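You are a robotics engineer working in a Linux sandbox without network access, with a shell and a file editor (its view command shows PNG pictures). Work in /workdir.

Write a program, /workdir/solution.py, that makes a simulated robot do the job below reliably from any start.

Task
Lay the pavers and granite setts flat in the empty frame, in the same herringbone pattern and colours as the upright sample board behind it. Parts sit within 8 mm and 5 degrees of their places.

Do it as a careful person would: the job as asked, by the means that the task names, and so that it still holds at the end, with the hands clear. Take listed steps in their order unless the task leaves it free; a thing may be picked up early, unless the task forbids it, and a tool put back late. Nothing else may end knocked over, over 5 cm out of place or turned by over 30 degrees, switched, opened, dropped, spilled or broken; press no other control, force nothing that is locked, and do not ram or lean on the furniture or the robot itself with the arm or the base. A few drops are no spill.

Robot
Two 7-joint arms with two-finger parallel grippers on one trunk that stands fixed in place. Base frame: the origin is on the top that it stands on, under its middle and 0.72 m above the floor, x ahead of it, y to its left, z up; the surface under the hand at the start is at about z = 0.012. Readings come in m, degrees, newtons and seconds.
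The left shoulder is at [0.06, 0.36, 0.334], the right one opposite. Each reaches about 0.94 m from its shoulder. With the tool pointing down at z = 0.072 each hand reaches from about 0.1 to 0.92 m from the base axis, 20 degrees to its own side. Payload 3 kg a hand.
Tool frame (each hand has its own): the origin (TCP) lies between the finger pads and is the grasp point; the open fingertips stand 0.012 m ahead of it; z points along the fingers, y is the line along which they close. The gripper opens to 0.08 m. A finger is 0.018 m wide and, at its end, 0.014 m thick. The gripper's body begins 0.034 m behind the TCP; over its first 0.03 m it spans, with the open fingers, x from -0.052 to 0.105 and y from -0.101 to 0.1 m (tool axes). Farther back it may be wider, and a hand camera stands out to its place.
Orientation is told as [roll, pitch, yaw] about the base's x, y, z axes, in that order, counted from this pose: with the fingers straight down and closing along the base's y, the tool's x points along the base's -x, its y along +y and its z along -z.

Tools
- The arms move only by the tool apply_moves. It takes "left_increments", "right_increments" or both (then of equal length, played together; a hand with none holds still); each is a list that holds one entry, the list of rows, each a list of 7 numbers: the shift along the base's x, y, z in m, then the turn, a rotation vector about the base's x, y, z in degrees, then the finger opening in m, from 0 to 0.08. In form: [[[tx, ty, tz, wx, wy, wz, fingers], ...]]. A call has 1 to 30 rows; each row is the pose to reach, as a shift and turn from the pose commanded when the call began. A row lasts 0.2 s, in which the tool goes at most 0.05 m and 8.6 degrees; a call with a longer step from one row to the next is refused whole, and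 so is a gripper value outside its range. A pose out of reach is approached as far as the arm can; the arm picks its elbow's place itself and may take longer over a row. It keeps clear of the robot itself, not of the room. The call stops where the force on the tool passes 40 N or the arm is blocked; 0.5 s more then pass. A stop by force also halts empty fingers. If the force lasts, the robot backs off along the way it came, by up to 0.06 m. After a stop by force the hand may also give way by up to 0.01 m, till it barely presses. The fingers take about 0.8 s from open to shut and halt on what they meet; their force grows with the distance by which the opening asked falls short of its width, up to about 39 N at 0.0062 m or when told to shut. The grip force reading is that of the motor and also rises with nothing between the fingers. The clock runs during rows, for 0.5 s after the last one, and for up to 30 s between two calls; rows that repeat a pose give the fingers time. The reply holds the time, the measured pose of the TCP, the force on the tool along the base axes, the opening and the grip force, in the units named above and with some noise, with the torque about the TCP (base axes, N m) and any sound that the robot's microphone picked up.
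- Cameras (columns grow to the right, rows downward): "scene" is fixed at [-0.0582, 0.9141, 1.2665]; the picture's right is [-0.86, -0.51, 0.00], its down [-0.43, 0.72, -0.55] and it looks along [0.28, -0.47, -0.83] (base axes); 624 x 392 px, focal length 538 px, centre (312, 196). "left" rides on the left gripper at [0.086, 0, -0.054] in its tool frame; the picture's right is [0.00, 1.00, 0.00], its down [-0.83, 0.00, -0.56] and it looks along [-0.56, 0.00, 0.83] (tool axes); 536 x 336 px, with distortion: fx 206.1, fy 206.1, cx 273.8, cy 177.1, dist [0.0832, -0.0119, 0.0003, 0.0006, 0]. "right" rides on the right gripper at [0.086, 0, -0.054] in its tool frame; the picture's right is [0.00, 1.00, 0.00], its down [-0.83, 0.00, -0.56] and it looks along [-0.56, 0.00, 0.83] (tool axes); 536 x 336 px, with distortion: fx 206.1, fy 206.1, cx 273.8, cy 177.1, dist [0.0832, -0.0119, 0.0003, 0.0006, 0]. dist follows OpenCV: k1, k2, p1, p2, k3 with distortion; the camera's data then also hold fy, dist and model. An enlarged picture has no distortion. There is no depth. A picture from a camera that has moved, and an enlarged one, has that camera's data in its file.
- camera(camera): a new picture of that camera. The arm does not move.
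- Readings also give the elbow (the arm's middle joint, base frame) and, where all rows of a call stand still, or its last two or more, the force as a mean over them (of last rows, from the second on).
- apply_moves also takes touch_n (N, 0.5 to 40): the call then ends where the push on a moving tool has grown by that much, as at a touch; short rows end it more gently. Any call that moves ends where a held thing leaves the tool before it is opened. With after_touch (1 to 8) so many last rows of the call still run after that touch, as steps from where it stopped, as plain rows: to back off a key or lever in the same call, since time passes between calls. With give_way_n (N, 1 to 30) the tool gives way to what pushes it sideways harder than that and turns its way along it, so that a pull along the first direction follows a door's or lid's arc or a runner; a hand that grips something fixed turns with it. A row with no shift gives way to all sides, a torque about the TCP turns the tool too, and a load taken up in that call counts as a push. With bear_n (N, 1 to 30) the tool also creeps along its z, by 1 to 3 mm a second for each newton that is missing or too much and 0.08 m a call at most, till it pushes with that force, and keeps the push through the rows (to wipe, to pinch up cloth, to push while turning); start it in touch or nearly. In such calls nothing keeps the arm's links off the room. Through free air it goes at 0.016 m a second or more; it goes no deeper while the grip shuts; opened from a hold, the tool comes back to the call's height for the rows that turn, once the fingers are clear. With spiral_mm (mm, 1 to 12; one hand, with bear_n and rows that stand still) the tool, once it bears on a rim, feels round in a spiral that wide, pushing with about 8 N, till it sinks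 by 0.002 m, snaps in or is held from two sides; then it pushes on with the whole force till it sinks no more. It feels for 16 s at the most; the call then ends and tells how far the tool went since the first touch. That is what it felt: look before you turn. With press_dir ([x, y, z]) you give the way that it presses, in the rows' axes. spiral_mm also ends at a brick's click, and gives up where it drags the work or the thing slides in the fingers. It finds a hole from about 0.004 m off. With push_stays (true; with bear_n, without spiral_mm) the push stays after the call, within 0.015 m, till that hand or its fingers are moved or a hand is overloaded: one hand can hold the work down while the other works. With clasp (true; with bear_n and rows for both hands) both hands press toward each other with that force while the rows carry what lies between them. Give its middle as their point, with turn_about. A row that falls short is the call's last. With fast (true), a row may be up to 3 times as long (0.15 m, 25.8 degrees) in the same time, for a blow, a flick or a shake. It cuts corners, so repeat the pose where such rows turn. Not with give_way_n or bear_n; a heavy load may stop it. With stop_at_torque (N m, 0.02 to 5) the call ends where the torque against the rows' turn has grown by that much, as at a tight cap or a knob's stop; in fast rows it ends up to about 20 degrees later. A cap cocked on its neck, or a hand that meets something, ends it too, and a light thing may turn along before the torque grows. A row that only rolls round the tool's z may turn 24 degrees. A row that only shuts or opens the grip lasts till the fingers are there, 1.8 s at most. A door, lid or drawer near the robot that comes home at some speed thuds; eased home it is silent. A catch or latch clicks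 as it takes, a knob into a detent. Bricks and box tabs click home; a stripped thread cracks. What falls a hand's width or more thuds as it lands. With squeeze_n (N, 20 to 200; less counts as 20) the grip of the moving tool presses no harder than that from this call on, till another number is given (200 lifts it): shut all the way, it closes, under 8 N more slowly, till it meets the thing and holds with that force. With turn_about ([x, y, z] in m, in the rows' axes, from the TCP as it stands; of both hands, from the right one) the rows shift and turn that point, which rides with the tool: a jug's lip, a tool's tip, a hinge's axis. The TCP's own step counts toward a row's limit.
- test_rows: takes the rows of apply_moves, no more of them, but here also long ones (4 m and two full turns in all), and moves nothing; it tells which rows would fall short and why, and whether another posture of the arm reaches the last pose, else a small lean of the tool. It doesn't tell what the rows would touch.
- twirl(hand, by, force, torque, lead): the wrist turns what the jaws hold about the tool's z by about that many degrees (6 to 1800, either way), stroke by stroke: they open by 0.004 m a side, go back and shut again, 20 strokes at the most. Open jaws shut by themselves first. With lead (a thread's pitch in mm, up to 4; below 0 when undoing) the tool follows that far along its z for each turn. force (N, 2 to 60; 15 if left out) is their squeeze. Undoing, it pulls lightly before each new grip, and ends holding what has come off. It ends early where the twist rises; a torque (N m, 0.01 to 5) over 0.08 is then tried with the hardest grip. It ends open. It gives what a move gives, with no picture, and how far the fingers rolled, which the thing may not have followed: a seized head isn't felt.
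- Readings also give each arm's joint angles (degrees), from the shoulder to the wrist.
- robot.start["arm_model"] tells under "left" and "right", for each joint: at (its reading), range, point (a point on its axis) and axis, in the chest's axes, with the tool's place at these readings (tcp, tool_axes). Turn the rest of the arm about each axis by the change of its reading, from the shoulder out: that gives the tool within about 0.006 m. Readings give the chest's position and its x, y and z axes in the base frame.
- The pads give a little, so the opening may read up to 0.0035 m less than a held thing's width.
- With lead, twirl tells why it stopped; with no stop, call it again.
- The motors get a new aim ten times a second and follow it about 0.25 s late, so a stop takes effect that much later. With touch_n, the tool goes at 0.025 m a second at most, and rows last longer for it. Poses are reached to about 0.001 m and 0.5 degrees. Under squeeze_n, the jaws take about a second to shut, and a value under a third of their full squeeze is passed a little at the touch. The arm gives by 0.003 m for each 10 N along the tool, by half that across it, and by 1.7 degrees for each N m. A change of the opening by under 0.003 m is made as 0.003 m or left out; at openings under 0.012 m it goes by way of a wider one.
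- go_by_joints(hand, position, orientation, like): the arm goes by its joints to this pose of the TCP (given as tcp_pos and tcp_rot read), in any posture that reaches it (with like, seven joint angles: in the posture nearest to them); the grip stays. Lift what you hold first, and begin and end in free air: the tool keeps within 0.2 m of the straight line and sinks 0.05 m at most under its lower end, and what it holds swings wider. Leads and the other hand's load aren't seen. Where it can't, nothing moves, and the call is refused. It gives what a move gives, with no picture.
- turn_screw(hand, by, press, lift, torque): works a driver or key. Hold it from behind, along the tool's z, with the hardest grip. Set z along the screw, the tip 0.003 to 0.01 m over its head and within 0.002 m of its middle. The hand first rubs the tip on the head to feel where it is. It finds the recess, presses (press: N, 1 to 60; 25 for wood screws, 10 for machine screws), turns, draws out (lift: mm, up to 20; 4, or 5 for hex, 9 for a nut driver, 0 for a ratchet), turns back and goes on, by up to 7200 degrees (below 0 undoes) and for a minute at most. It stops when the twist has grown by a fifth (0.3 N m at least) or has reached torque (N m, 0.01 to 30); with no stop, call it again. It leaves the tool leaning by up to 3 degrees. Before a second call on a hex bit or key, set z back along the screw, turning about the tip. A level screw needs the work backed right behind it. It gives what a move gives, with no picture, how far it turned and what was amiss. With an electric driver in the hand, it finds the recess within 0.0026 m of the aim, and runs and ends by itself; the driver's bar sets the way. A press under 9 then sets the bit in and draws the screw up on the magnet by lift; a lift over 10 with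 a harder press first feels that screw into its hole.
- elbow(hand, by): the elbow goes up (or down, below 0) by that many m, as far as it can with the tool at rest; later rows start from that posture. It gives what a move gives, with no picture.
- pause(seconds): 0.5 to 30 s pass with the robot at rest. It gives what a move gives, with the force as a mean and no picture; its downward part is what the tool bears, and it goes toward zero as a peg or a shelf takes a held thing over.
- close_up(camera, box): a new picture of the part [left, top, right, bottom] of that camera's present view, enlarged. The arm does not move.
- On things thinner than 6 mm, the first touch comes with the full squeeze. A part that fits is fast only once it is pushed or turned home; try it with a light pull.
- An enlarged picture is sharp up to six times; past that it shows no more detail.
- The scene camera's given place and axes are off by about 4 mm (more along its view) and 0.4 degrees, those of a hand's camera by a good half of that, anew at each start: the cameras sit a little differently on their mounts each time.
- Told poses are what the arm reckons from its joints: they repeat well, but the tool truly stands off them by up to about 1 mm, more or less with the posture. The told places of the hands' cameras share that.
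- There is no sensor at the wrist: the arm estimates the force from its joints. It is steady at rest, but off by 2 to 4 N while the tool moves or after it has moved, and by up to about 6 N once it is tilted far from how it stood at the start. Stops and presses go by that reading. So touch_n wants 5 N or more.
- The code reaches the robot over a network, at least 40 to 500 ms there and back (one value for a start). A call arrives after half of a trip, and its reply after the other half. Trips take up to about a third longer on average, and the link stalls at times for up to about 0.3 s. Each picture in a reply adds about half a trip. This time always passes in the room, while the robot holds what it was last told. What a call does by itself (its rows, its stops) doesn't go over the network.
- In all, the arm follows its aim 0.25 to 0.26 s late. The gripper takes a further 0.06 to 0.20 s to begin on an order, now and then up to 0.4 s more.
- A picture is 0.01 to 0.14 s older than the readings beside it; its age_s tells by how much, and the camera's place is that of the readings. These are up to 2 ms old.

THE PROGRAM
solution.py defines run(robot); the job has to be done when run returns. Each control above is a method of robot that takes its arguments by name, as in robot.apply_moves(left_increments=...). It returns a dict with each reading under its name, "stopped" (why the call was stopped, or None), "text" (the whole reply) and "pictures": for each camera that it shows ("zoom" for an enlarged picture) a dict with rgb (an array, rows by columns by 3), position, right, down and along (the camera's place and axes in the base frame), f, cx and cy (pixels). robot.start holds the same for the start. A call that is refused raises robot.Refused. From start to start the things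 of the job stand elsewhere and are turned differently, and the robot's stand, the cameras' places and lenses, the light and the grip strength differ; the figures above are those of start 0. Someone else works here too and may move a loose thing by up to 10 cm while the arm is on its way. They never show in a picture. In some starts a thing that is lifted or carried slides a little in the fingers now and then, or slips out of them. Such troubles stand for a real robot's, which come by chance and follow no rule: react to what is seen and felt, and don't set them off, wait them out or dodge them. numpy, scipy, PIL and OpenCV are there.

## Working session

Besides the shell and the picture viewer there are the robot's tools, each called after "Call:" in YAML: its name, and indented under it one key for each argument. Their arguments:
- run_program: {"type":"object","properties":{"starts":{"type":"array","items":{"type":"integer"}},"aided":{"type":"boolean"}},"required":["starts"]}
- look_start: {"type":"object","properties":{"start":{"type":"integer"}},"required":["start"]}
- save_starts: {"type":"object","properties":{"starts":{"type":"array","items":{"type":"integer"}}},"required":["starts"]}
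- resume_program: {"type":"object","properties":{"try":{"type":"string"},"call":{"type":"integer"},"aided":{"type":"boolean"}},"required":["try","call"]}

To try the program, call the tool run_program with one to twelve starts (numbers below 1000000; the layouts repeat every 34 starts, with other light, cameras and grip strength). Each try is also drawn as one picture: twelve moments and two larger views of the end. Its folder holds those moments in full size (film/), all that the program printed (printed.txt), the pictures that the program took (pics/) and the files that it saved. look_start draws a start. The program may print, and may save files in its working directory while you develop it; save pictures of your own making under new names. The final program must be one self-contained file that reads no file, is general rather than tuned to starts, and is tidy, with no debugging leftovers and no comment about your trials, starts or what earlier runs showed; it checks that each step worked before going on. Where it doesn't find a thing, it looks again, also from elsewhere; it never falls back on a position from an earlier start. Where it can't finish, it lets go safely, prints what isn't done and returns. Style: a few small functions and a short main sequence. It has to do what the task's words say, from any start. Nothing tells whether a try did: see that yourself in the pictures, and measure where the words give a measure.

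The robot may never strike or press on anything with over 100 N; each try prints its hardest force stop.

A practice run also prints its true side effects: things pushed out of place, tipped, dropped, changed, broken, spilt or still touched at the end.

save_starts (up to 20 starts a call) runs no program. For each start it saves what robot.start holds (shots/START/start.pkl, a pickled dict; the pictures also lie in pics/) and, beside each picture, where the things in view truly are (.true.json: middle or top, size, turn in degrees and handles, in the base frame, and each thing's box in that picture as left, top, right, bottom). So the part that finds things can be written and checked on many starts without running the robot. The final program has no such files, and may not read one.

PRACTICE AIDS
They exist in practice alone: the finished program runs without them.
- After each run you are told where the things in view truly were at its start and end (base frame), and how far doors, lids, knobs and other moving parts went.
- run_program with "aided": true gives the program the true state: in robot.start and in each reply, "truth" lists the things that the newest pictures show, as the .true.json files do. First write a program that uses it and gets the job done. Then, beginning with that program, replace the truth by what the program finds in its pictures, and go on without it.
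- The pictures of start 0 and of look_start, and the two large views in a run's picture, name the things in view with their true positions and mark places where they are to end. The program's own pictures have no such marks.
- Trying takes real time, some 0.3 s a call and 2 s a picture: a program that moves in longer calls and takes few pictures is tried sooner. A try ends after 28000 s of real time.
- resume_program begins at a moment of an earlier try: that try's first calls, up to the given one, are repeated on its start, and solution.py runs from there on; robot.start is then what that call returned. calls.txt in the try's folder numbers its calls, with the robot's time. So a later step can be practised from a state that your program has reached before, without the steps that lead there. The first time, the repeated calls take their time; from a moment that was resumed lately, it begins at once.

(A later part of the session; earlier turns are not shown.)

Call:
run_program:
  starts: [32,33,230,231,204,213]
  aided: false

```text
start 32: the program ran to its end; ended at 903 s after 564 calls; force stops 0; side effects: none; picture: runs/034_start32/film.png
truly, at the start (base frame, m): granite sett middle [0.27, 0.193, 0.015], turned -98.0 degrees; beige paver middle [0.574, -0.307, 0.015], turned -130.0 degrees; beige paver middle [0.55, -0.104, 0.015], turned -15.0 degrees; granite sett middle [0.222, 0.111, 0.015], turned 9.0 degrees; red paver middle [0.4, 0.514, 0.015], turned 2.0 degrees; red paver middle [0.556, 0.564, 0.015], turned 35.0 degrees; red paver middle [0.41, 0.418, 0.015], turned 28.0 degrees; red paver middle [0.385, -0.108, 0.015], turned -16.0 degrees; granite sett middle [0.207, 0.277, 0.015], turned 37.0 degrees; beige paver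 middle [0.31, 0.601, 0.015], turned 21.0 degrees; beige paver middle [0.634, 0.42, 0.015], turned 16.0 degrees; beige paver middle [0.569, -0.206, 0.015], turned -6.0 degrees; granite sett middle [0.238, 0.023, 0.015], turned -94.0 degrees; granite sett middle [0.212, 0.386, 0.015], turned 58.0 degrees; red paver middle [0.353, -0.318, 0.015], turned -3.0 degrees; red paver middle [0.421, -0.209, 0.015], turned 4.0 degrees
truly, at the end (base frame, m): granite sett middle [0.502, -0.002, 0.027], turned -90.0 degrees; beige paver middle [0.426, 0.304, 0.027], turned -180.0 degrees; beige paver middle [0.477, 0.254, 0.027], turned 0.0 degrees; granite sett middle [0.503, 0.305, 0.027], turned -90.0 degrees; red paver middle [0.453, 0.177, 0.027], turned -90.0 degrees; red paver middle [0.503, 0.125, 0.027], turned -90.0 degrees; red paver middle [0.401, 0.228, 0.027], turned -90.0 degrees; red paver middle [0.401, 0.02, 0.027], turned -90.0 degrees; granite sett middle [0.451, -0.001, 0.027], turned -90.0 degrees; beige paver middle [0.426, 0.1, 0.027], turned 0.0 degrees; beige paver middle [0.478, 0.049, 0.027], turned -1.0 degrees; beige paver middle [0.375, 0.151, 0.027], turned 0.0 degrees; granite sett middle [0.349, 0.202, 0.027], turned -179.0 degrees; granite sett middle [0.35, -0.004, 0.027], turned 90.0 degrees; red paver middle [0.35, 0.279, 0.027], turned -90.0 degrees; red paver middle [0.35, 0.073, 0.027], turned 91.0 degrees
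All parts are laid.

start 33: the program ran to its end; ended at 794 s after 432 calls; force stops 0; side effects: none; picture: runs/034_start33/film.png
truly, at the start (base frame, m): granite sett middle [0.274, 0.09, 0.015], turned -70.0 degrees; beige paver middle [0.553, -0.401, 0.015], turned 10.0 degrees; beige paver middle [0.552, -0.211, 0.015], turned -6.0 degrees; granite sett middle [0.22, 0.005, 0.015], turned -61.0 degrees; red paver middle [0.434, 0.398, 0.015], turned -7.0 degrees; red paver middle [0.65, 0.407, 0.015], turned 102.0 degrees; red paver middle [0.389, 0.29, 0.015], turned 8.0 degrees; red paver middle [0.381, -0.216, 0.015], turned 7.0 degrees; granite sett middle [0.268, 0.183, 0.015], turned -119.0 degrees; beige paver middle [0.352, 0.514, 0.015], turned -8.0 degrees; beige paver middle [0.593, 0.281, 0.015], turned 24.0 degrees; beige paver middle [0.57, -0.297, 0.015], turned 19.0 degrees; granite sett middle [0.232, -0.079, 0.015], turned -81.0 degrees; granite sett middle [0.226, 0.272, 0.015], turned 153.0 degrees; red paver middle [0.314, -0.414, 0.015], turned 71.0 degrees; red paver middle [0.426, -0.33, 0.015], turned 3.0 degrees
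truly, at the end (base frame, m): granite sett middle [0.503, 0.102, 0.027], turned -90.0 degrees; beige paver middle [0.375, 0.051, 0.027], turned 0.0 degrees; beige paver middle [0.426, 0.0, 0.027], turned 0.0 degrees; granite sett middle [0.502, -0.103, 0.027], turned 0.0 degrees; red paver middle [0.452, 0.076, 0.027], turned -90.0 degrees; red paver middle [0.504, 0.025, 0.027], turned 90.0 degrees; red paver middle [0.349, -0.026, 0.027], turned -90.0 degrees; red paver middle [0.349, 0.18, 0.027], turned 89.0 degrees; granite sett middle [0.452, -0.106, 0.027], turned -90.0 degrees; beige paver middle [0.426, 0.206, 0.027], turned 0.0 degrees; beige paver middle [0.478, -0.052, 0.027], turned 0.0 degrees; beige paver middle [0.477, 0.153, 0.027], turned 0.0 degrees; granite sett middle [0.504, 0.206, 0.027], turned 0.0 degrees; granite sett middle [0.348, -0.106, 0.027], turned 2.0 degrees; red paver middle [0.401, -0.08, 0.027], turned 90.0 degrees; red paver middle [0.401, 0.127, 0.027], turned 91.0 degrees
All parts are laid.

start 230: the program ran to its end; ended at 752 s after 463 calls; force stops 0; side effects: none; picture: runs/034_start230/film.png
truly, at the start (base frame, m): granite sett middle [0.258, 0.09, 0.015], turned -94.0 degrees; beige paver middle [0.58, -0.406, 0.015], turned 11.0 degrees; beige paver middle [0.571, -0.212, 0.015], turned 23.0 degrees; granite sett middle [0.254, 0.001, 0.015], turned -106.0 degrees; red paver middle [0.381, 0.434, 0.015], turned 11.0 degrees; red paver middle [0.504, 0.518, 0.015], turned 101.0 degrees; red paver middle [0.394, 0.322, 0.015], turned 5.0 degrees; red paver middle [0.422, -0.194, 0.015], turned 1.0 degrees; granite sett middle [0.18, 0.139, 0.015], turned -70.0 degrees; beige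 paver middle [0.294, 0.54, 0.015], turned -176.0 degrees; beige paver middle [0.651, 0.283, 0.015], turned 5.0 degrees; beige paver middle [0.577, -0.316, 0.015], turned -4.0 degrees; granite sett middle [0.177, 0.027, 0.015], turned -175.0 degrees; granite sett middle [0.143, 0.219, 0.015], turned 14.0 degrees; red paver middle [0.399, -0.432, 0.015], turned 162.0 degrees; red paver middle [0.413, -0.319, 0.015], turned -10.0 degrees
truly, at the end (base frame, m): granite sett middle [0.503, -0.105, 0.027], turned -90.0 degrees; beige paver middle [0.478, 0.154, 0.027], turned 0.0 degrees; beige paver middle [0.426, 0.204, 0.027], turned 0.0 degrees; granite sett middle [0.452, -0.104, 0.027], turned -91.0 degrees; red paver middle [0.349, 0.178, 0.027], turned -90.0 degrees; red paver middle [0.503, 0.024, 0.027], turned 90.0 degrees; red paver middle [0.401, 0.128, 0.027], turned -91.0 degrees; red paver middle [0.35, -0.027, 0.027], turned 90.0 degrees; granite sett middle [0.503, 0.204, 0.027], turned -180.0 degrees; beige paver middle [0.427, -0.002, 0.027], turned 180.0 degrees; beige paver middle [0.477, -0.052, 0.027], turned 180.0 degrees; beige paver middle [0.374, 0.05, 0.027], turned 0.0 degrees; granite sett middle [0.349, 0.102, 0.027], turned 179.0 degrees; granite sett middle [0.349, -0.104, 0.027], turned -90.0 degrees; red paver middle [0.401, -0.079, 0.027], turned -90.0 degrees; red paver middle [0.453, 0.076, 0.027], turned 90.0 degrees
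All parts are laid.

start 231: the program ran to its end; ended at 743 s after 470 calls; force stops 0; side effects: none; picture: runs/034_start231/film.png
truly, at the start (base frame, m): granite sett middle [0.194, 0.148, 0.015], turned -86.0 degrees; beige paver middle [0.514, -0.379, 0.015], turned 26.0 degrees; beige paver middle [0.505, -0.145, 0.015], turned 27.0 degrees; granite sett middle [0.228, 0.069, 0.015], turned -97.0 degrees; red paver middle [0.365, 0.455, 0.015], turned 1.0 degrees; red paver middle [0.514, 0.497, 0.015], turned 126.0 degrees; red paver middle [0.352, 0.384, 0.015], turned 0.0 degrees; red paver middle [0.373, -0.166, 0.015], turned -22.0 degrees; granite sett middle [0.202, 0.226, 0.015], turned -90.0 degrees; beige paver middle [0.28, 0.566, 0.015], turned 2.0 degrees; beige paver middle [0.513, 0.344, 0.015], turned -156.0 degrees; beige paver middle [0.513, -0.291, 0.015], turned 0.0 degrees; granite sett middle [0.187, -0.047, 0.015], turned -76.0 degrees; granite sett middle [0.083, 0.196, 0.015], turned -66.0 degrees; red paver middle [0.336, -0.341, 0.015], turned -11.0 degrees; red paver middle [0.341, -0.256, 0.015], turned 5.0 degrees
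truly, at the end (base frame, m): granite sett middle [0.453, -0.057, 0.027], turned -180.0 degrees; beige paver middle [0.325, 0.101, 0.027], turned -1.0 degrees; beige paver middle [0.377, 0.257, 0.027], turned 0.0 degrees; granite sett middle [0.3, 0.151, 0.027], turned -90.0 degrees; red paver middle [0.352, -0.027, 0.027], turned -90.0 degrees; red paver middle [0.453, 0.076, 0.027], turned 90.0 degrees; red paver middle [0.299, 0.024, 0.027], turned 91.0 degrees; red paver middle [0.403, 0.126, 0.027], turned -90.0 degrees; granite sett middle [0.402, -0.054, 0.027], turned -90.0 degrees; beige paver middle [0.428, 0.204, 0.027], turned 0.0 degrees; beige paver middle [0.428, -0.001, 0.027], turned -180.0 degrees; beige paver middle [0.376, 0.05, 0.027], turned 0.0 degrees; granite sett middle [0.453, 0.154, 0.027], turned 0.0 degrees; granite sett middle [0.302, -0.053, 0.027], turned -180.0 degrees; red paver middle [0.299, 0.229, 0.027], turned -90.0 degrees; red paver middle [0.351, 0.179, 0.027], turned -90.0 degrees
All parts are laid.

start 204: the program ran to its end; ended at 715 s after 515 calls; force stops 0; side effects: none; picture: runs/034_start204/film.png
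truly, at the start (base frame, m): granite sett middle [0.221, 0.184, 0.015], turned 72.0 degrees; beige paver middle [0.586, -0.324, 0.015], turned -10.0 degrees; beige paver middle [0.595, -0.106, 0.015], turned 25.0 degrees; granite sett middle [0.254, 0.102, 0.015], turned -92.0 degrees; red paver middle [0.415, 0.505, 0.015], turned 1.0 degrees; red paver middle [0.639, 0.537, 0.015], turned -15.0 degrees; red paver middle [0.347, 0.405, 0.015], turned 30.0 degrees; red paver middle [0.451, -0.104, 0.015], turned -2.0 degrees; granite sett middle [0.199, 0.262, 0.015], turned -104.0 degrees; beige paver middle [0.375, 0.606, 0.015], turned -37.0 degrees; beige paver middle [0.557, 0.41, 0.015], turned 47.0 degrees; beige paver middle [0.586, -0.219, 0.015], turned -18.0 degrees; granite sett middle [0.226, 0.022, 0.015], turned -109.0 degrees; granite sett middle [0.235, 0.401, 0.015], turned -74.0 degrees; red paver middle [0.422, -0.29, 0.015], turned -7.0 degrees; red paver middle [0.299, -0.137, 0.015], turned -26.0 degrees
truly, at the end (base frame, m): granite sett middle [0.503, 0.303, 0.027], turned 0.0 degrees; beige paver middle [0.478, 0.253, 0.027], turned 0.0 degrees; beige paver middle [0.375, 0.149, 0.027], turned 0.0 degrees; granite sett middle [0.351, 0.2, 0.027], turned -90.0 degrees; red paver middle [0.401, 0.226, 0.027], turned -90.0 degrees; red paver middle [0.452, 0.175, 0.027], turned -91.0 degrees; red paver middle [0.349, 0.073, 0.027], turned -89.0 degrees; red paver middle [0.401, 0.021, 0.027], turned 91.0 degrees; granite sett middle [0.452, -0.004, 0.027], turned 91.0 degrees; beige paver middle [0.427, 0.304, 0.027], turned 0.0 degrees; beige paver middle [0.477, 0.047, 0.027], turned -180.0 degrees; beige paver middle [0.427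, 0.098, 0.027], turned -1.0 degrees; granite sett middle [0.503, 0.201, 0.027], turned 180.0 degrees; granite sett middle [0.349, -0.006, 0.027], turned -88.0 degrees; red paver middle [0.35, 0.278, 0.027], turned 90.0 degrees; red paver middle [0.503, 0.123, 0.027], turned -90.0 degrees
All parts are laid.

start 213: the program ran to its end; ended at 702 s after 420 calls; force stops 0; side effects: none; picture: runs/034_start213/film.png
truly, at the start (base frame, m): granite sett middle [0.252, 0.095, 0.015], turned -73.0 degrees; beige paver middle [0.546, -0.416, 0.015], turned -25.0 degrees; beige paver middle [0.601, -0.189, 0.015], turned -18.0 degrees; granite sett middle [0.259, 0.007, 0.015], turned -73.0 degrees; red paver middle [0.318, 0.406, 0.015], turned 11.0 degrees; red paver middle [0.677, 0.429, 0.015], turned -34.0 degrees; red paver middle [0.373, 0.305, 0.015], turned 25.0 degrees; red paver middle [0.396, -0.22, 0.015], turned 7.0 degrees; granite sett middle [0.257, 0.169, 0.015], turned -96.0 degrees; beige paver middle [0.45, 0.507, 0.015], turned -25.0 degrees; beige paver middle [0.522, 0.363, 0.015], turned 100.0 degrees; beige paver middle [0.54, -0.276, 0.015], turned -3.0 degrees; granite sett middle [0.17, 0.038, 0.015], turned -123.0 degrees; granite sett middle [0.172, 0.186, 0.015], turned 166.0 degrees; red paver middle [0.354, -0.323, 0.015], turned 12.0 degrees; granite sett middle [0.229, -0.094, 0.015], turned -120.0 degrees
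truly, at the end (base frame, m): granite sett middle [0.503, -0.105, 0.027], turned -90.0 degrees; beige paver middle [0.426, 0.002, 0.027], turned 1.0 degrees; beige paver middle [0.477, -0.052, 0.027], turned 1.0 degrees; granite sett middle [0.451, -0.105, 0.027], turned -91.0 degrees; red paver middle [0.348, -0.026, 0.027], turned -90.0 degrees; red paver middle [0.503, 0.025, 0.027], turned -90.0 degrees; red paver middle [0.401, 0.129, 0.027], turned 90.0 degrees; red paver middle [0.452, 0.078, 0.027], turned 91.0 degrees; granite sett middle [0.347, -0.103, 0.027], turned -88.0 degrees; beige paver middle [0.376, 0.051, 0.027], turned 2.0 degrees; beige paver middle [0.426, 0.206, 0.027], turned 180.0 degrees; beige paver middle [0.477, 0.155, 0.027], turned 0.0 degrees; granite sett middle [0.348, 0.102, 0.027], turned -92.0 degrees; granite sett middle [0.502, 0.102, 0.027], turned -180.0 degrees; red paver middle [0.401, -0.076, 0.027], turned 90.0 degrees; red paver middle [0.347, 0.179, 0.027], turned -91.0 degrees
All parts are laid.
```

```bash
cd /workdir && ls runs/034_start32 runs/034_start32/film; ls runs/034_start32/pics | tail -4; tail -5 runs/034_start32/calls.txt | cut -c1-200
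```

```text
runs/034_start32:
calls.txt
film
film.png
pics
printed.txt
solution.py

runs/034_start32/film:
00_0s.png
01_41s.png
02_73s.png
03_118s.png
04_155s.png
05_228s.png
06_287s.png
07_402s.png
08_496s.png
09_692s.png
10_811s.png
11_903s.png
610_zoom.json
610_zoom.png
612_zoom.json
612_zoom.png
560 890.8 s close_up
561 894.0 s apply_moves
562 894.0 s close_up
563 901.0 s apply_moves
564 902.7 s go_by_joints
```

View /workdir/runs/034_start32/film.png

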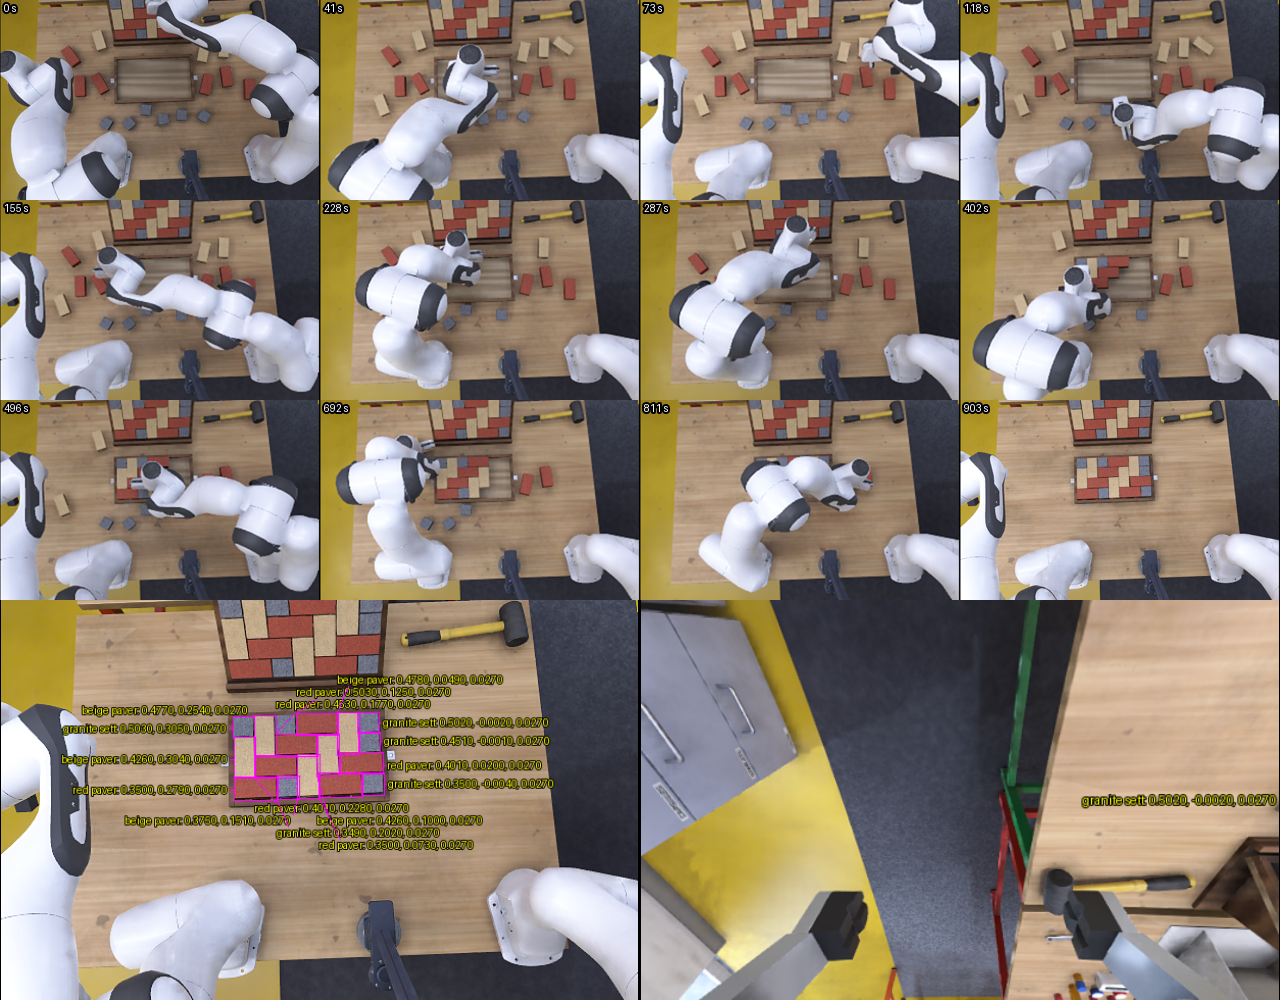

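```bash
cd /workdir && cat > tmp/meas.py <<'E'
import sys,re,numpy as np
PAT={'G':[(3,6),(3,4),(3,0),(2,0),(0,4),(0,0)],'B':[(2.5,5),(2.5,1),(1.5,6),(1.5,2),(0.5,3)],'R':[(3,2.5),(2,3.5),(1,4.5),(1,0.5),(0,5.5),(0,1.5)]}
def meas(name,fx,fy,txt):
    worst=0;wa=0;used=set()
    for k,x,y,a in re.findall(r'([GBR]) (\S+) (\S+) (\S+)',txt):
        x,y,a=float(x),float(y),float(a)
        d=[np.hypot(x-fx-(i-1.5)*.052,y-fy-(j-3)*.052) for i,j in PAT[k]]
        used.add((k,int(np.argmin(d)))); worst=max(worst,min(d))
        per=90 if k=='G' else 180; a0=90 if k=='R' else 0
        wa=max(wa,abs((a-a0+per/2)%per-per/2))
    miss=[(k,PAT[k][i]) for k in PAT for i in range(len(PAT[k])) if (k,i) not in used]
    print(name,len(used),'places; worst %.1f mm %.0f deg; unlisted'%(worst*1e3,wa),miss)
E
cat > tmp/m34.py <<'E'
from meas import meas
meas(32,.425,.15,"G .502 -.002 -90 B .426 .304 -180 B .477 .254 0 G .503 .305 -90 R .453 .177 -90 R .503 .125 -90 R .401 .228 -90 R .401 .02 -90 G .451 -.001 -90 B .426 .1 0 B .478 .049 -1 B .375 .151 0 G .349 .202 -179 G .35 -.004 90 R .35 .279 -90 R .35 .073 91")
meas(33,.425,.05,"G .503 .102 -90 B .375 .051 0 B .426 0 0 G .502 -.103 0 R .452 .076 -90 R .504 .025 90 R .349 -.026 -90 R .349 .18 89 G .452 -.106 -90 B .426 .206 0 B .478 -.052 0 B .477 .153 0 G .504 .206 0 G .348 -.106 2 R .401 -.08 90 R .401 .127 91")
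meas(230,.425,.05,"G .503 -.105 -90 B .478 .154 0 B .426 .204 0 G .452 -.104 -91 R .349 .178 -90 R .503 .024 90 R .401 .128 -91 R .35 -.027 90 G .503 .204 -180 B .427 -.002 180 B .477 -.052 180 B .374 .05 0 G .349 .102 179 G .349 -.104 -90 R .401 -.079 -90 R .453 .076 90")
meas(231,.375,.1,"G .453 -.057 -180 B .325 .101 -1 B .377 .257 0 G .3 .151 -90 R .352 -.027 -90 R .453 .076 90 R .299 .024 91 R .403 .126 -90 G .402 -.054 -90 B .428 .204 0 B .428 -.001 -180 B .376 .05 0 G .453 .154 0 G .302 -.053 -180 R .299 .229 -90 R .351 .179 -90")
meas(204,.425,.15,"G .503 .303 0 B .478 .253 0 B .375 .149 0 G .351 .2 -90 R .401 .226 -90 R .452 .175 -91 R .349 .073 -89 R .401 .021 91 G .452 -.004 91 B .427 .304 0 B .477 .047 -180 B .427 .098 -1 G .503 .201 180 G .349 -.006 -88 R .35 .278 90 R .503 .123 -90")
meas(213,.425,.05,"G .503 -.105 -90 B .426 .002 1 B .477 -.052 1 G .451 -.105 -91 R .348 -.026 -90 R .503 .025 -90 R .401 .129 90 R .452 .078 91 G .347 -.103 -88 B .376 .051 2 B .426 .206 180 B .477 .155 0 G .348 .102 -92 G .502 .102 -180 R .401 -.076 90 R .347 .179 -91")
E
cd tmp && python3 m34.py; cd ..; python3 - <<'E'
import glob
from PIL import Image, ImageDraw
runs=['034_start%d'%s for s in (32,33,230,231,204,213)]
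sheet=Image.new('RGB',(3*520,2*440))
for i,r in enumerate(runs):
    im=Image.open(sorted(glob.glob(f'runs/{r}/film/*.png'))[-1]); w,h=im.size
    c=im.crop((int(.3*w),0,int(.3*w)+260*w//640,220*w//640)).resize((520,440),Image.LANCZOS)
    ImageDraw.Draw(c).text((4,4),r,fill='white'); sheet.paste(c,(i%3*520,i//3*440))
sheet.save('tmp/end34.png')
E
```

```text
32 16 places; worst 5.0 mm 1 deg; unlisted [('G', (3, 4))]
33 16 places; worst 3.2 mm 2 deg; unlisted [('G', (0, 4))]
230 16 places; worst 3.2 mm 1 deg; unlisted [('G', (3, 4))]
231 16 places; worst 5.8 mm 1 deg; unlisted [('G', (3, 6))]
204 16 places; worst 4.5 mm 2 deg; unlisted [('G', (3, 0))]
213 16 places; worst 4.5 mm 2 deg; unlisted [('G', (3, 6))]
```

View /workdir/tmp/end34.png

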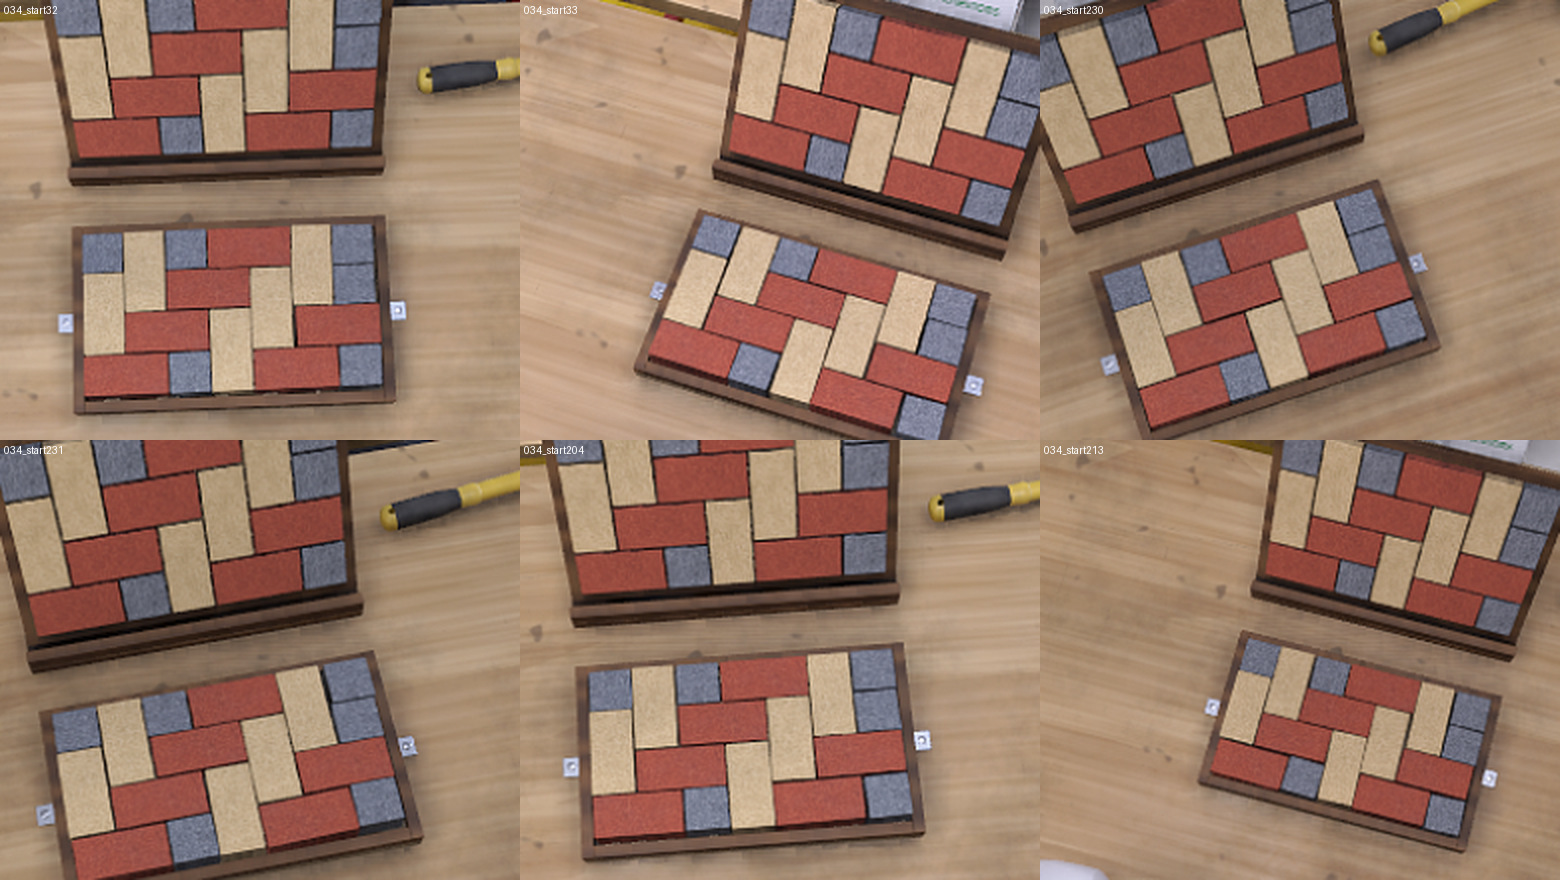

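Call:
run_program:
  starts: [209,215,222,228,245,267]
  aided: false

```text
start 209: the program ran to its end; ended at 787 s after 432 calls; force stops 0; side effects: none; picture: runs/035_start209/film.png
truly, at the start (base frame, m): granite sett middle [0.271, 0.037, 0.015], turned -60.0 degrees; beige paver middle [0.56, -0.48, 0.015], turned -22.0 degrees; beige paver middle [0.584, -0.271, 0.015], turned 17.0 degrees; granite sett middle [0.242, -0.045, 0.015], turned -114.0 degrees; red paver middle [0.376, 0.355, 0.015], turned 9.0 degrees; red paver middle [0.596, 0.427, 0.015], turned -100.0 degrees; red paver middle [0.345, 0.257, 0.015], turned -10.0 degrees; red paver middle [0.384, -0.27, 0.015], turned -4.0 degrees; granite sett middle [0.267, 0.135, 0.015], turned 104.0 degrees; beige paver middle [0.324, 0.469, 0.015], turned 31.0 degrees; beige paver middle [0.558, 0.257, 0.015], turned 26.0 degrees; beige paver middle [0.6, -0.358, 0.015], turned -9.0 degrees; granite sett middle [0.249, -0.122, 0.015], turned -91.0 degrees; granite sett middle [0.148, 0.196, 0.015], turned 107.0 degrees; red paver middle [0.328, -0.451, 0.015], turned -27.0 degrees; red paver middle [0.359, -0.355, 0.015], turned -7.0 degrees
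truly, at the end (base frame, m): granite sett middle [0.451, -0.154, 0.027], turned -91.0 degrees; beige paver middle [0.428, 0.154, 0.027], turned -1.0 degrees; beige paver middle [0.478, 0.103, 0.027], turned 0.0 degrees; granite sett middle [0.349, 0.051, 0.027], turned 0.0 degrees; red paver middle [0.453, 0.026, 0.027], turned -90.0 degrees; red paver middle [0.504, -0.025, 0.027], turned -90.0 degrees; red paver middle [0.401, -0.128, 0.027], turned 89.0 degrees; red paver middle [0.401, 0.078, 0.027], turned 89.0 degrees; granite sett middle [0.351, -0.152, 0.027], turned 89.0 degrees; beige paver middle [0.478, -0.102, 0.027], turned 179.0 degrees; beige paver middle [0.426, -0.051, 0.027], turned 0.0 degrees; beige paver middle [0.376, 0.001, 0.027], turned 0.0 degrees; granite sett middle [0.504, -0.155, 0.027], turned -90.0 degrees; granite sett middle [0.504, 0.052, 0.027], turned -1.0 degrees; red paver middle [0.349, -0.076, 0.027], turned 90.0 degrees; red paver middle [0.35, 0.129, 0.027], turned -90.0 degrees
All parts are laid.

start 215: the program ran to its end; ended at 815 s after 426 calls; force stops 0; side effects: none; picture: runs/035_start215/film.png
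truly, at the start (base frame, m): granite sett middle [0.235, 0.092, 0.015], turned -101.0 degrees; beige paver middle [0.558, -0.405, 0.015], turned -18.0 degrees; beige paver middle [0.543, -0.189, 0.015], turned 0.0 degrees; granite sett middle [0.265, -0.009, 0.015], turned 50.0 degrees; red paver middle [0.43, 0.399, 0.015], turned 0.0 degrees; red paver middle [0.549, 0.491, 0.015], turned -1.0 degrees; red paver middle [0.411, 0.308, 0.015], turned 32.0 degrees; red paver middle [0.348, -0.192, 0.015], turned 0.0 degrees; granite sett middle [0.272, 0.17, 0.015], turned -113.0 degrees; beige paver middle [0.286, 0.453, 0.015], turned -53.0 degrees; beige paver middle [0.625, 0.334, 0.015], turned -33.0 degrees; beige paver middle [0.596, -0.282, 0.015], turned 12.0 degrees; granite sett middle [0.274, -0.109, 0.015], turned -12.0 degrees; granite sett middle [0.182, 0.189, 0.015], turned -85.0 degrees; red paver middle [0.411, -0.414, 0.015], turned -24.0 degrees; red paver middle [0.39, -0.307, 0.015], turned -3.0 degrees
truly, at the end (base frame, m): granite sett middle [0.503, 0.102, 0.027], turned -180.0 degrees; beige paver middle [0.478, 0.153, 0.027], turned 0.0 degrees; beige paver middle [0.426, -0.001, 0.027], turned 1.0 degrees; granite sett middle [0.265, -0.009, 0.015], turned 50.0 degrees; red paver middle [0.348, 0.179, 0.027], turned -90.0 degrees; red paver middle [0.503, 0.025, 0.027], turned -90.0 degrees; red paver middle [0.411, 0.308, 0.015], turned 32.0 degrees; red paver middle [0.348, -0.192, 0.015], turned 0.0 degrees; granite sett middle [0.272, 0.17, 0.015], turned -113.0 degrees; beige paver middle [0.286, 0.453, 0.015], turned -53.0 degrees; beige paver middle [0.427, 0.205, 0.027], turned 0.0 degrees; beige paver middle [0.373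, 0.05, 0.027], turned 1.0 degrees; granite sett middle [0.274, -0.109, 0.015], turned -12.0 degrees; granite sett middle [0.35, 0.102, 0.027], turned -90.0 degrees; red paver middle [0.452, 0.076, 0.027], turned 90.0 degrees; red paver middle [0.401, 0.127, 0.027], turned 90.0 degrees
Not laid: grey, grey, grey, red, red, beige

start 222: the program ran to its end; ended at 775 s after 486 calls; force stops 0; side effects: none; picture: runs/035_start222/film.png
truly, at the start (base frame, m): granite sett middle [0.242, 0.141, 0.015], turned -98.0 degrees; beige paver middle [0.546, -0.337, 0.015], turned 15.0 degrees; beige paver middle [0.602, -0.145, 0.015], turned -39.0 degrees; granite sett middle [0.261, 0.065, 0.015], turned -87.0 degrees; red paver middle [0.403, 0.46, 0.015], turned 5.0 degrees; red paver middle [0.573, 0.5, 0.015], turned -92.0 degrees; red paver middle [0.378, 0.374, 0.015], turned -18.0 degrees; red paver middle [0.352, -0.143, 0.015], turned 0.0 degrees; granite sett middle [0.266, 0.225, 0.015], turned -102.0 degrees; beige paver middle [0.311, 0.575, 0.015], turned -122.0 degrees; beige paver middle [0.578, 0.288, 0.015], turned -88.0 degrees; beige paver middle [0.522, -0.249, 0.015], turned 10.0 degrees; granite sett middle [0.184, 0.036, 0.015], turned -68.0 degrees; granite sett middle [0.178, 0.217, 0.015], turned -95.0 degrees; red paver middle [0.362, -0.335, 0.015], turned 7.0 degrees; red paver middle [0.33, -0.237, 0.015], turned 7.0 degrees
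truly, at the end (base frame, m): granite sett middle [0.348, 0.152, 0.027], turned 180.0 degrees; beige paver middle [0.478, 0.204, 0.027], turned 0.0 degrees; beige paver middle [0.477, -0.002, 0.027], turned 0.0 degrees; granite sett middle [0.452, -0.054, 0.027], turned -89.0 degrees; red paver middle [0.401, 0.178, 0.027], turned -90.0 degrees; red paver middle [0.503, 0.075, 0.027], turned -90.0 degrees; red paver middle [0.35, 0.229, 0.027], turned -90.0 degrees; red paver middle [0.347, 0.023, 0.027], turned -89.0 degrees; granite sett middle [0.502, -0.054, 0.027], turned -90.0 degrees; beige paver middle [0.426, 0.255, 0.027], turned 0.0 degrees; beige paver middle [0.426, 0.048, 0.027], turned 0.0 degrees; beige paver middle [0.374, 0.101, 0.027], turned 1.0 degrees; granite sett middle [0.504, 0.255, 0.027], turned -90.0 degrees; granite sett middle [0.502, 0.151, 0.027], turned -90.0 degrees; red paver middle [0.452, 0.126, 0.027], turned 90.0 degrees; red paver middle [0.4, -0.029, 0.027], turned -90.0 degrees
All parts are laid.

start 228: the program ran to its end; ended at 738 s after 441 calls; force stops 0; side effects: none; picture: runs/035_start228/film.png
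truly, at the start (base frame, m): granite sett middle [0.202, 0.195, 0.015], turned -77.0 degrees; beige paver middle [0.54, -0.322, 0.015], turned 5.0 degrees; beige paver middle [0.588, -0.13, 0.015], turned -6.0 degrees; granite sett middle [0.26, 0.121, 0.015], turned -89.0 degrees; red paver middle [0.4, 0.504, 0.015], turned -11.0 degrees; red paver middle [0.675, 0.538, 0.015], turned 38.0 degrees; red paver middle [0.406, 0.402, 0.015], turned -15.0 degrees; red paver middle [0.443, -0.127, 0.015], turned -8.0 degrees; granite sett middle [0.244, 0.277, 0.015], turned -128.0 degrees; beige paver middle [0.545, 0.533, 0.015], turned 4.0 degrees; beige paver middle [0.568, 0.406, 0.015], turned 7.0 degrees; beige paver middle [0.582, -0.212, 0.015], turned 5.0 degrees; granite sett middle [0.247, 0.003, 0.015], turned 59.0 degrees; granite sett middle [0.253, 0.4, 0.015], turned 145.0 degrees; red paver middle [0.357, -0.321, 0.015], turned -30.0 degrees; red paver middle [0.324, -0.212, 0.015], turned -5.0 degrees
truly, at the end (base frame, m): granite sett middle [0.503, 0.203, 0.027], turned -180.0 degrees; beige paver middle [0.426, 0.305, 0.027], turned -1.0 degrees; beige paver middle [0.478, 0.049, 0.027], turned 0.0 degrees; granite sett middle [0.503, 0.304, 0.027], turned -90.0 degrees; red paver middle [0.453, 0.176, 0.027], turned -90.0 degrees; red paver middle [0.401, 0.228, 0.027], turned 91.0 degrees; red paver middle [0.35, 0.074, 0.027], turned -90.0 degrees; red paver middle [0.503, 0.126, 0.027], turned 90.0 degrees; granite sett middle [0.452, -0.004, 0.027], turned 89.0 degrees; beige paver middle [0.477, 0.254, 0.027], turned 0.0 degrees; beige paver middle [0.375, 0.151, 0.027], turned 0.0 degrees; beige paver middle [0.426, 0.1, 0.027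], turned 0.0 degrees; granite sett middle [0.503, -0.004, 0.027], turned 90.0 degrees; granite sett middle [0.349, -0.002, 0.027], turned -180.0 degrees; red paver middle [0.349, 0.279, 0.027], turned -90.0 degrees; red paver middle [0.401, 0.022, 0.027], turned -91.0 degrees
All parts are laid.

start 245: the program ran to its end; ended at 713 s after 446 calls; force stops 0; side effects: none; picture: runs/035_start245/film.png
truly, at the start (base frame, m): granite sett middle [0.245, 0.084, 0.015], turned -102.0 degrees; beige paver middle [0.596, -0.4, 0.015], turned -1.0 degrees; beige paver middle [0.547, -0.216, 0.015], turned 1.0 degrees; granite sett middle [0.243, 0.009, 0.015], turned -78.0 degrees; red paver middle [0.448, 0.398, 0.015], turned 2.0 degrees; red paver middle [0.611, 0.51, 0.015], turned 35.0 degrees; red paver middle [0.378, 0.308, 0.015], turned 1.0 degrees; red paver middle [0.424, -0.222, 0.015], turned -12.0 degrees; granite sett middle [0.168, 0.073, 0.015], turned -88.0 degrees; beige paver middle [0.33, 0.428, 0.015], turned -91.0 degrees; beige paver middle [0.599, 0.337, 0.015], turned -27.0 degrees; beige paver middle [0.571, -0.322, 0.015], turned 1.0 degrees; granite sett middle [0.226, -0.068, 0.015], turned -91.0 degrees; granite sett middle [0.191, 0.17, 0.015], turned -111.0 degrees; red paver middle [0.347, -0.423, 0.015], turned 24.0 degrees; red paver middle [0.401, -0.318, 0.015], turned -17.0 degrees
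truly, at the end (base frame, m): granite sett middle [0.452, -0.105, 0.027], turned 178.0 degrees; beige paver middle [0.427, 0.0, 0.027], turned 0.0 degrees; beige paver middle [0.477, 0.154, 0.027], turned 0.0 degrees; granite sett middle [0.35, -0.105, 0.027], turned -89.0 degrees; red paver middle [0.504, 0.025, 0.027], turned -90.0 degrees; red paver middle [0.452, 0.077, 0.027], turned 89.0 degrees; red paver middle [0.35, -0.026, 0.027], turned -90.0 degrees; red paver middle [0.401, 0.127, 0.027], turned 90.0 degrees; granite sett middle [0.504, -0.106, 0.027], turned -90.0 degrees; beige paver middle [0.477, -0.051, 0.027], turned 0.0 degrees; beige paver middle [0.428, 0.205, 0.027], turned 0.0 degrees; beige paver middle [0.375, 0.051, 0.027], turned 0.0 degrees; granite sett middle [0.504, 0.102, 0.027], turned -1.0 degrees; granite sett middle [0.504, 0.204, 0.027], turned -180.0 degrees; red paver middle [0.349, 0.179, 0.027], turned 90.0 degrees; red paver middle [0.401, -0.077, 0.027], turned 90.0 degrees
All parts are laid.

start 267: the program ran to its end; ended at 762 s after 441 calls; force stops 0; side effects: none; picture: runs/035_start267/film.png
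truly, at the start (base frame, m): granite sett middle [0.271, 0.19, 0.015], turned -99.0 degrees; beige paver middle [0.593, -0.318, 0.015], turned -100.0 degrees; beige paver middle [0.566, -0.119, 0.015], turned -1.0 degrees; granite sett middle [0.25, 0.11, 0.015], turned -91.0 degrees; red paver middle [0.397, 0.504, 0.015], turned -8.0 degrees; red paver middle [0.601, 0.534, 0.015], turned -95.0 degrees; red paver middle [0.404, 0.411, 0.015], turned 8.0 degrees; red paver middle [0.396, -0.118, 0.015], turned -13.0 degrees; granite sett middle [0.236, 0.286, 0.015], turned -62.0 degrees; beige paver middle [0.416, 0.59, 0.015], turned -1.0 degrees; beige paver middle [0.631, 0.412, 0.015], turned -25.0 degrees; beige paver middle [0.565, -0.204, 0.015], turned -5.0 degrees; granite sett middle [0.258, 0.033, 0.015], turned -9.0 degrees; granite sett middle [0.249, 0.45, 0.015], turned -48.0 degrees; red paver middle [0.448, -0.333, 0.015], turned 5.0 degrees; red paver middle [0.383, -0.236, 0.015], turned -173.0 degrees
truly, at the end (base frame, m): granite sett middle [0.453, -0.005, 0.027], turned -89.0 degrees; beige paver middle [0.426, 0.305, 0.027], turned -180.0 degrees; beige paver middle [0.375, 0.149, 0.027], turned 1.0 degrees; granite sett middle [0.347, 0.201, 0.027], turned 180.0 degrees; red paver middle [0.402, 0.021, 0.027], turned -89.0 degrees; red paver middle [0.503, 0.125, 0.027], turned -90.0 degrees; red paver middle [0.349, 0.072, 0.027], turned -90.0 degrees; red paver middle [0.452, 0.176, 0.027], turned -90.0 degrees; granite sett middle [0.503, 0.202, 0.027], turned 180.0 degrees; beige paver middle [0.478, 0.049, 0.027], turned 0.0 degrees; beige paver middle [0.427, 0.099, 0.027], turned 0.0 degrees; beige paver middle [0.477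, 0.254, 0.027], turned 0.0 degrees; granite sett middle [0.503, -0.005, 0.027], turned 0.0 degrees; granite sett middle [0.35, -0.007, 0.027], turned 90.0 degrees; red paver middle [0.4, 0.227, 0.027], turned 90.0 degrees; red paver middle [0.35, 0.278, 0.027], turned -90.0 degrees
All parts are laid.
```

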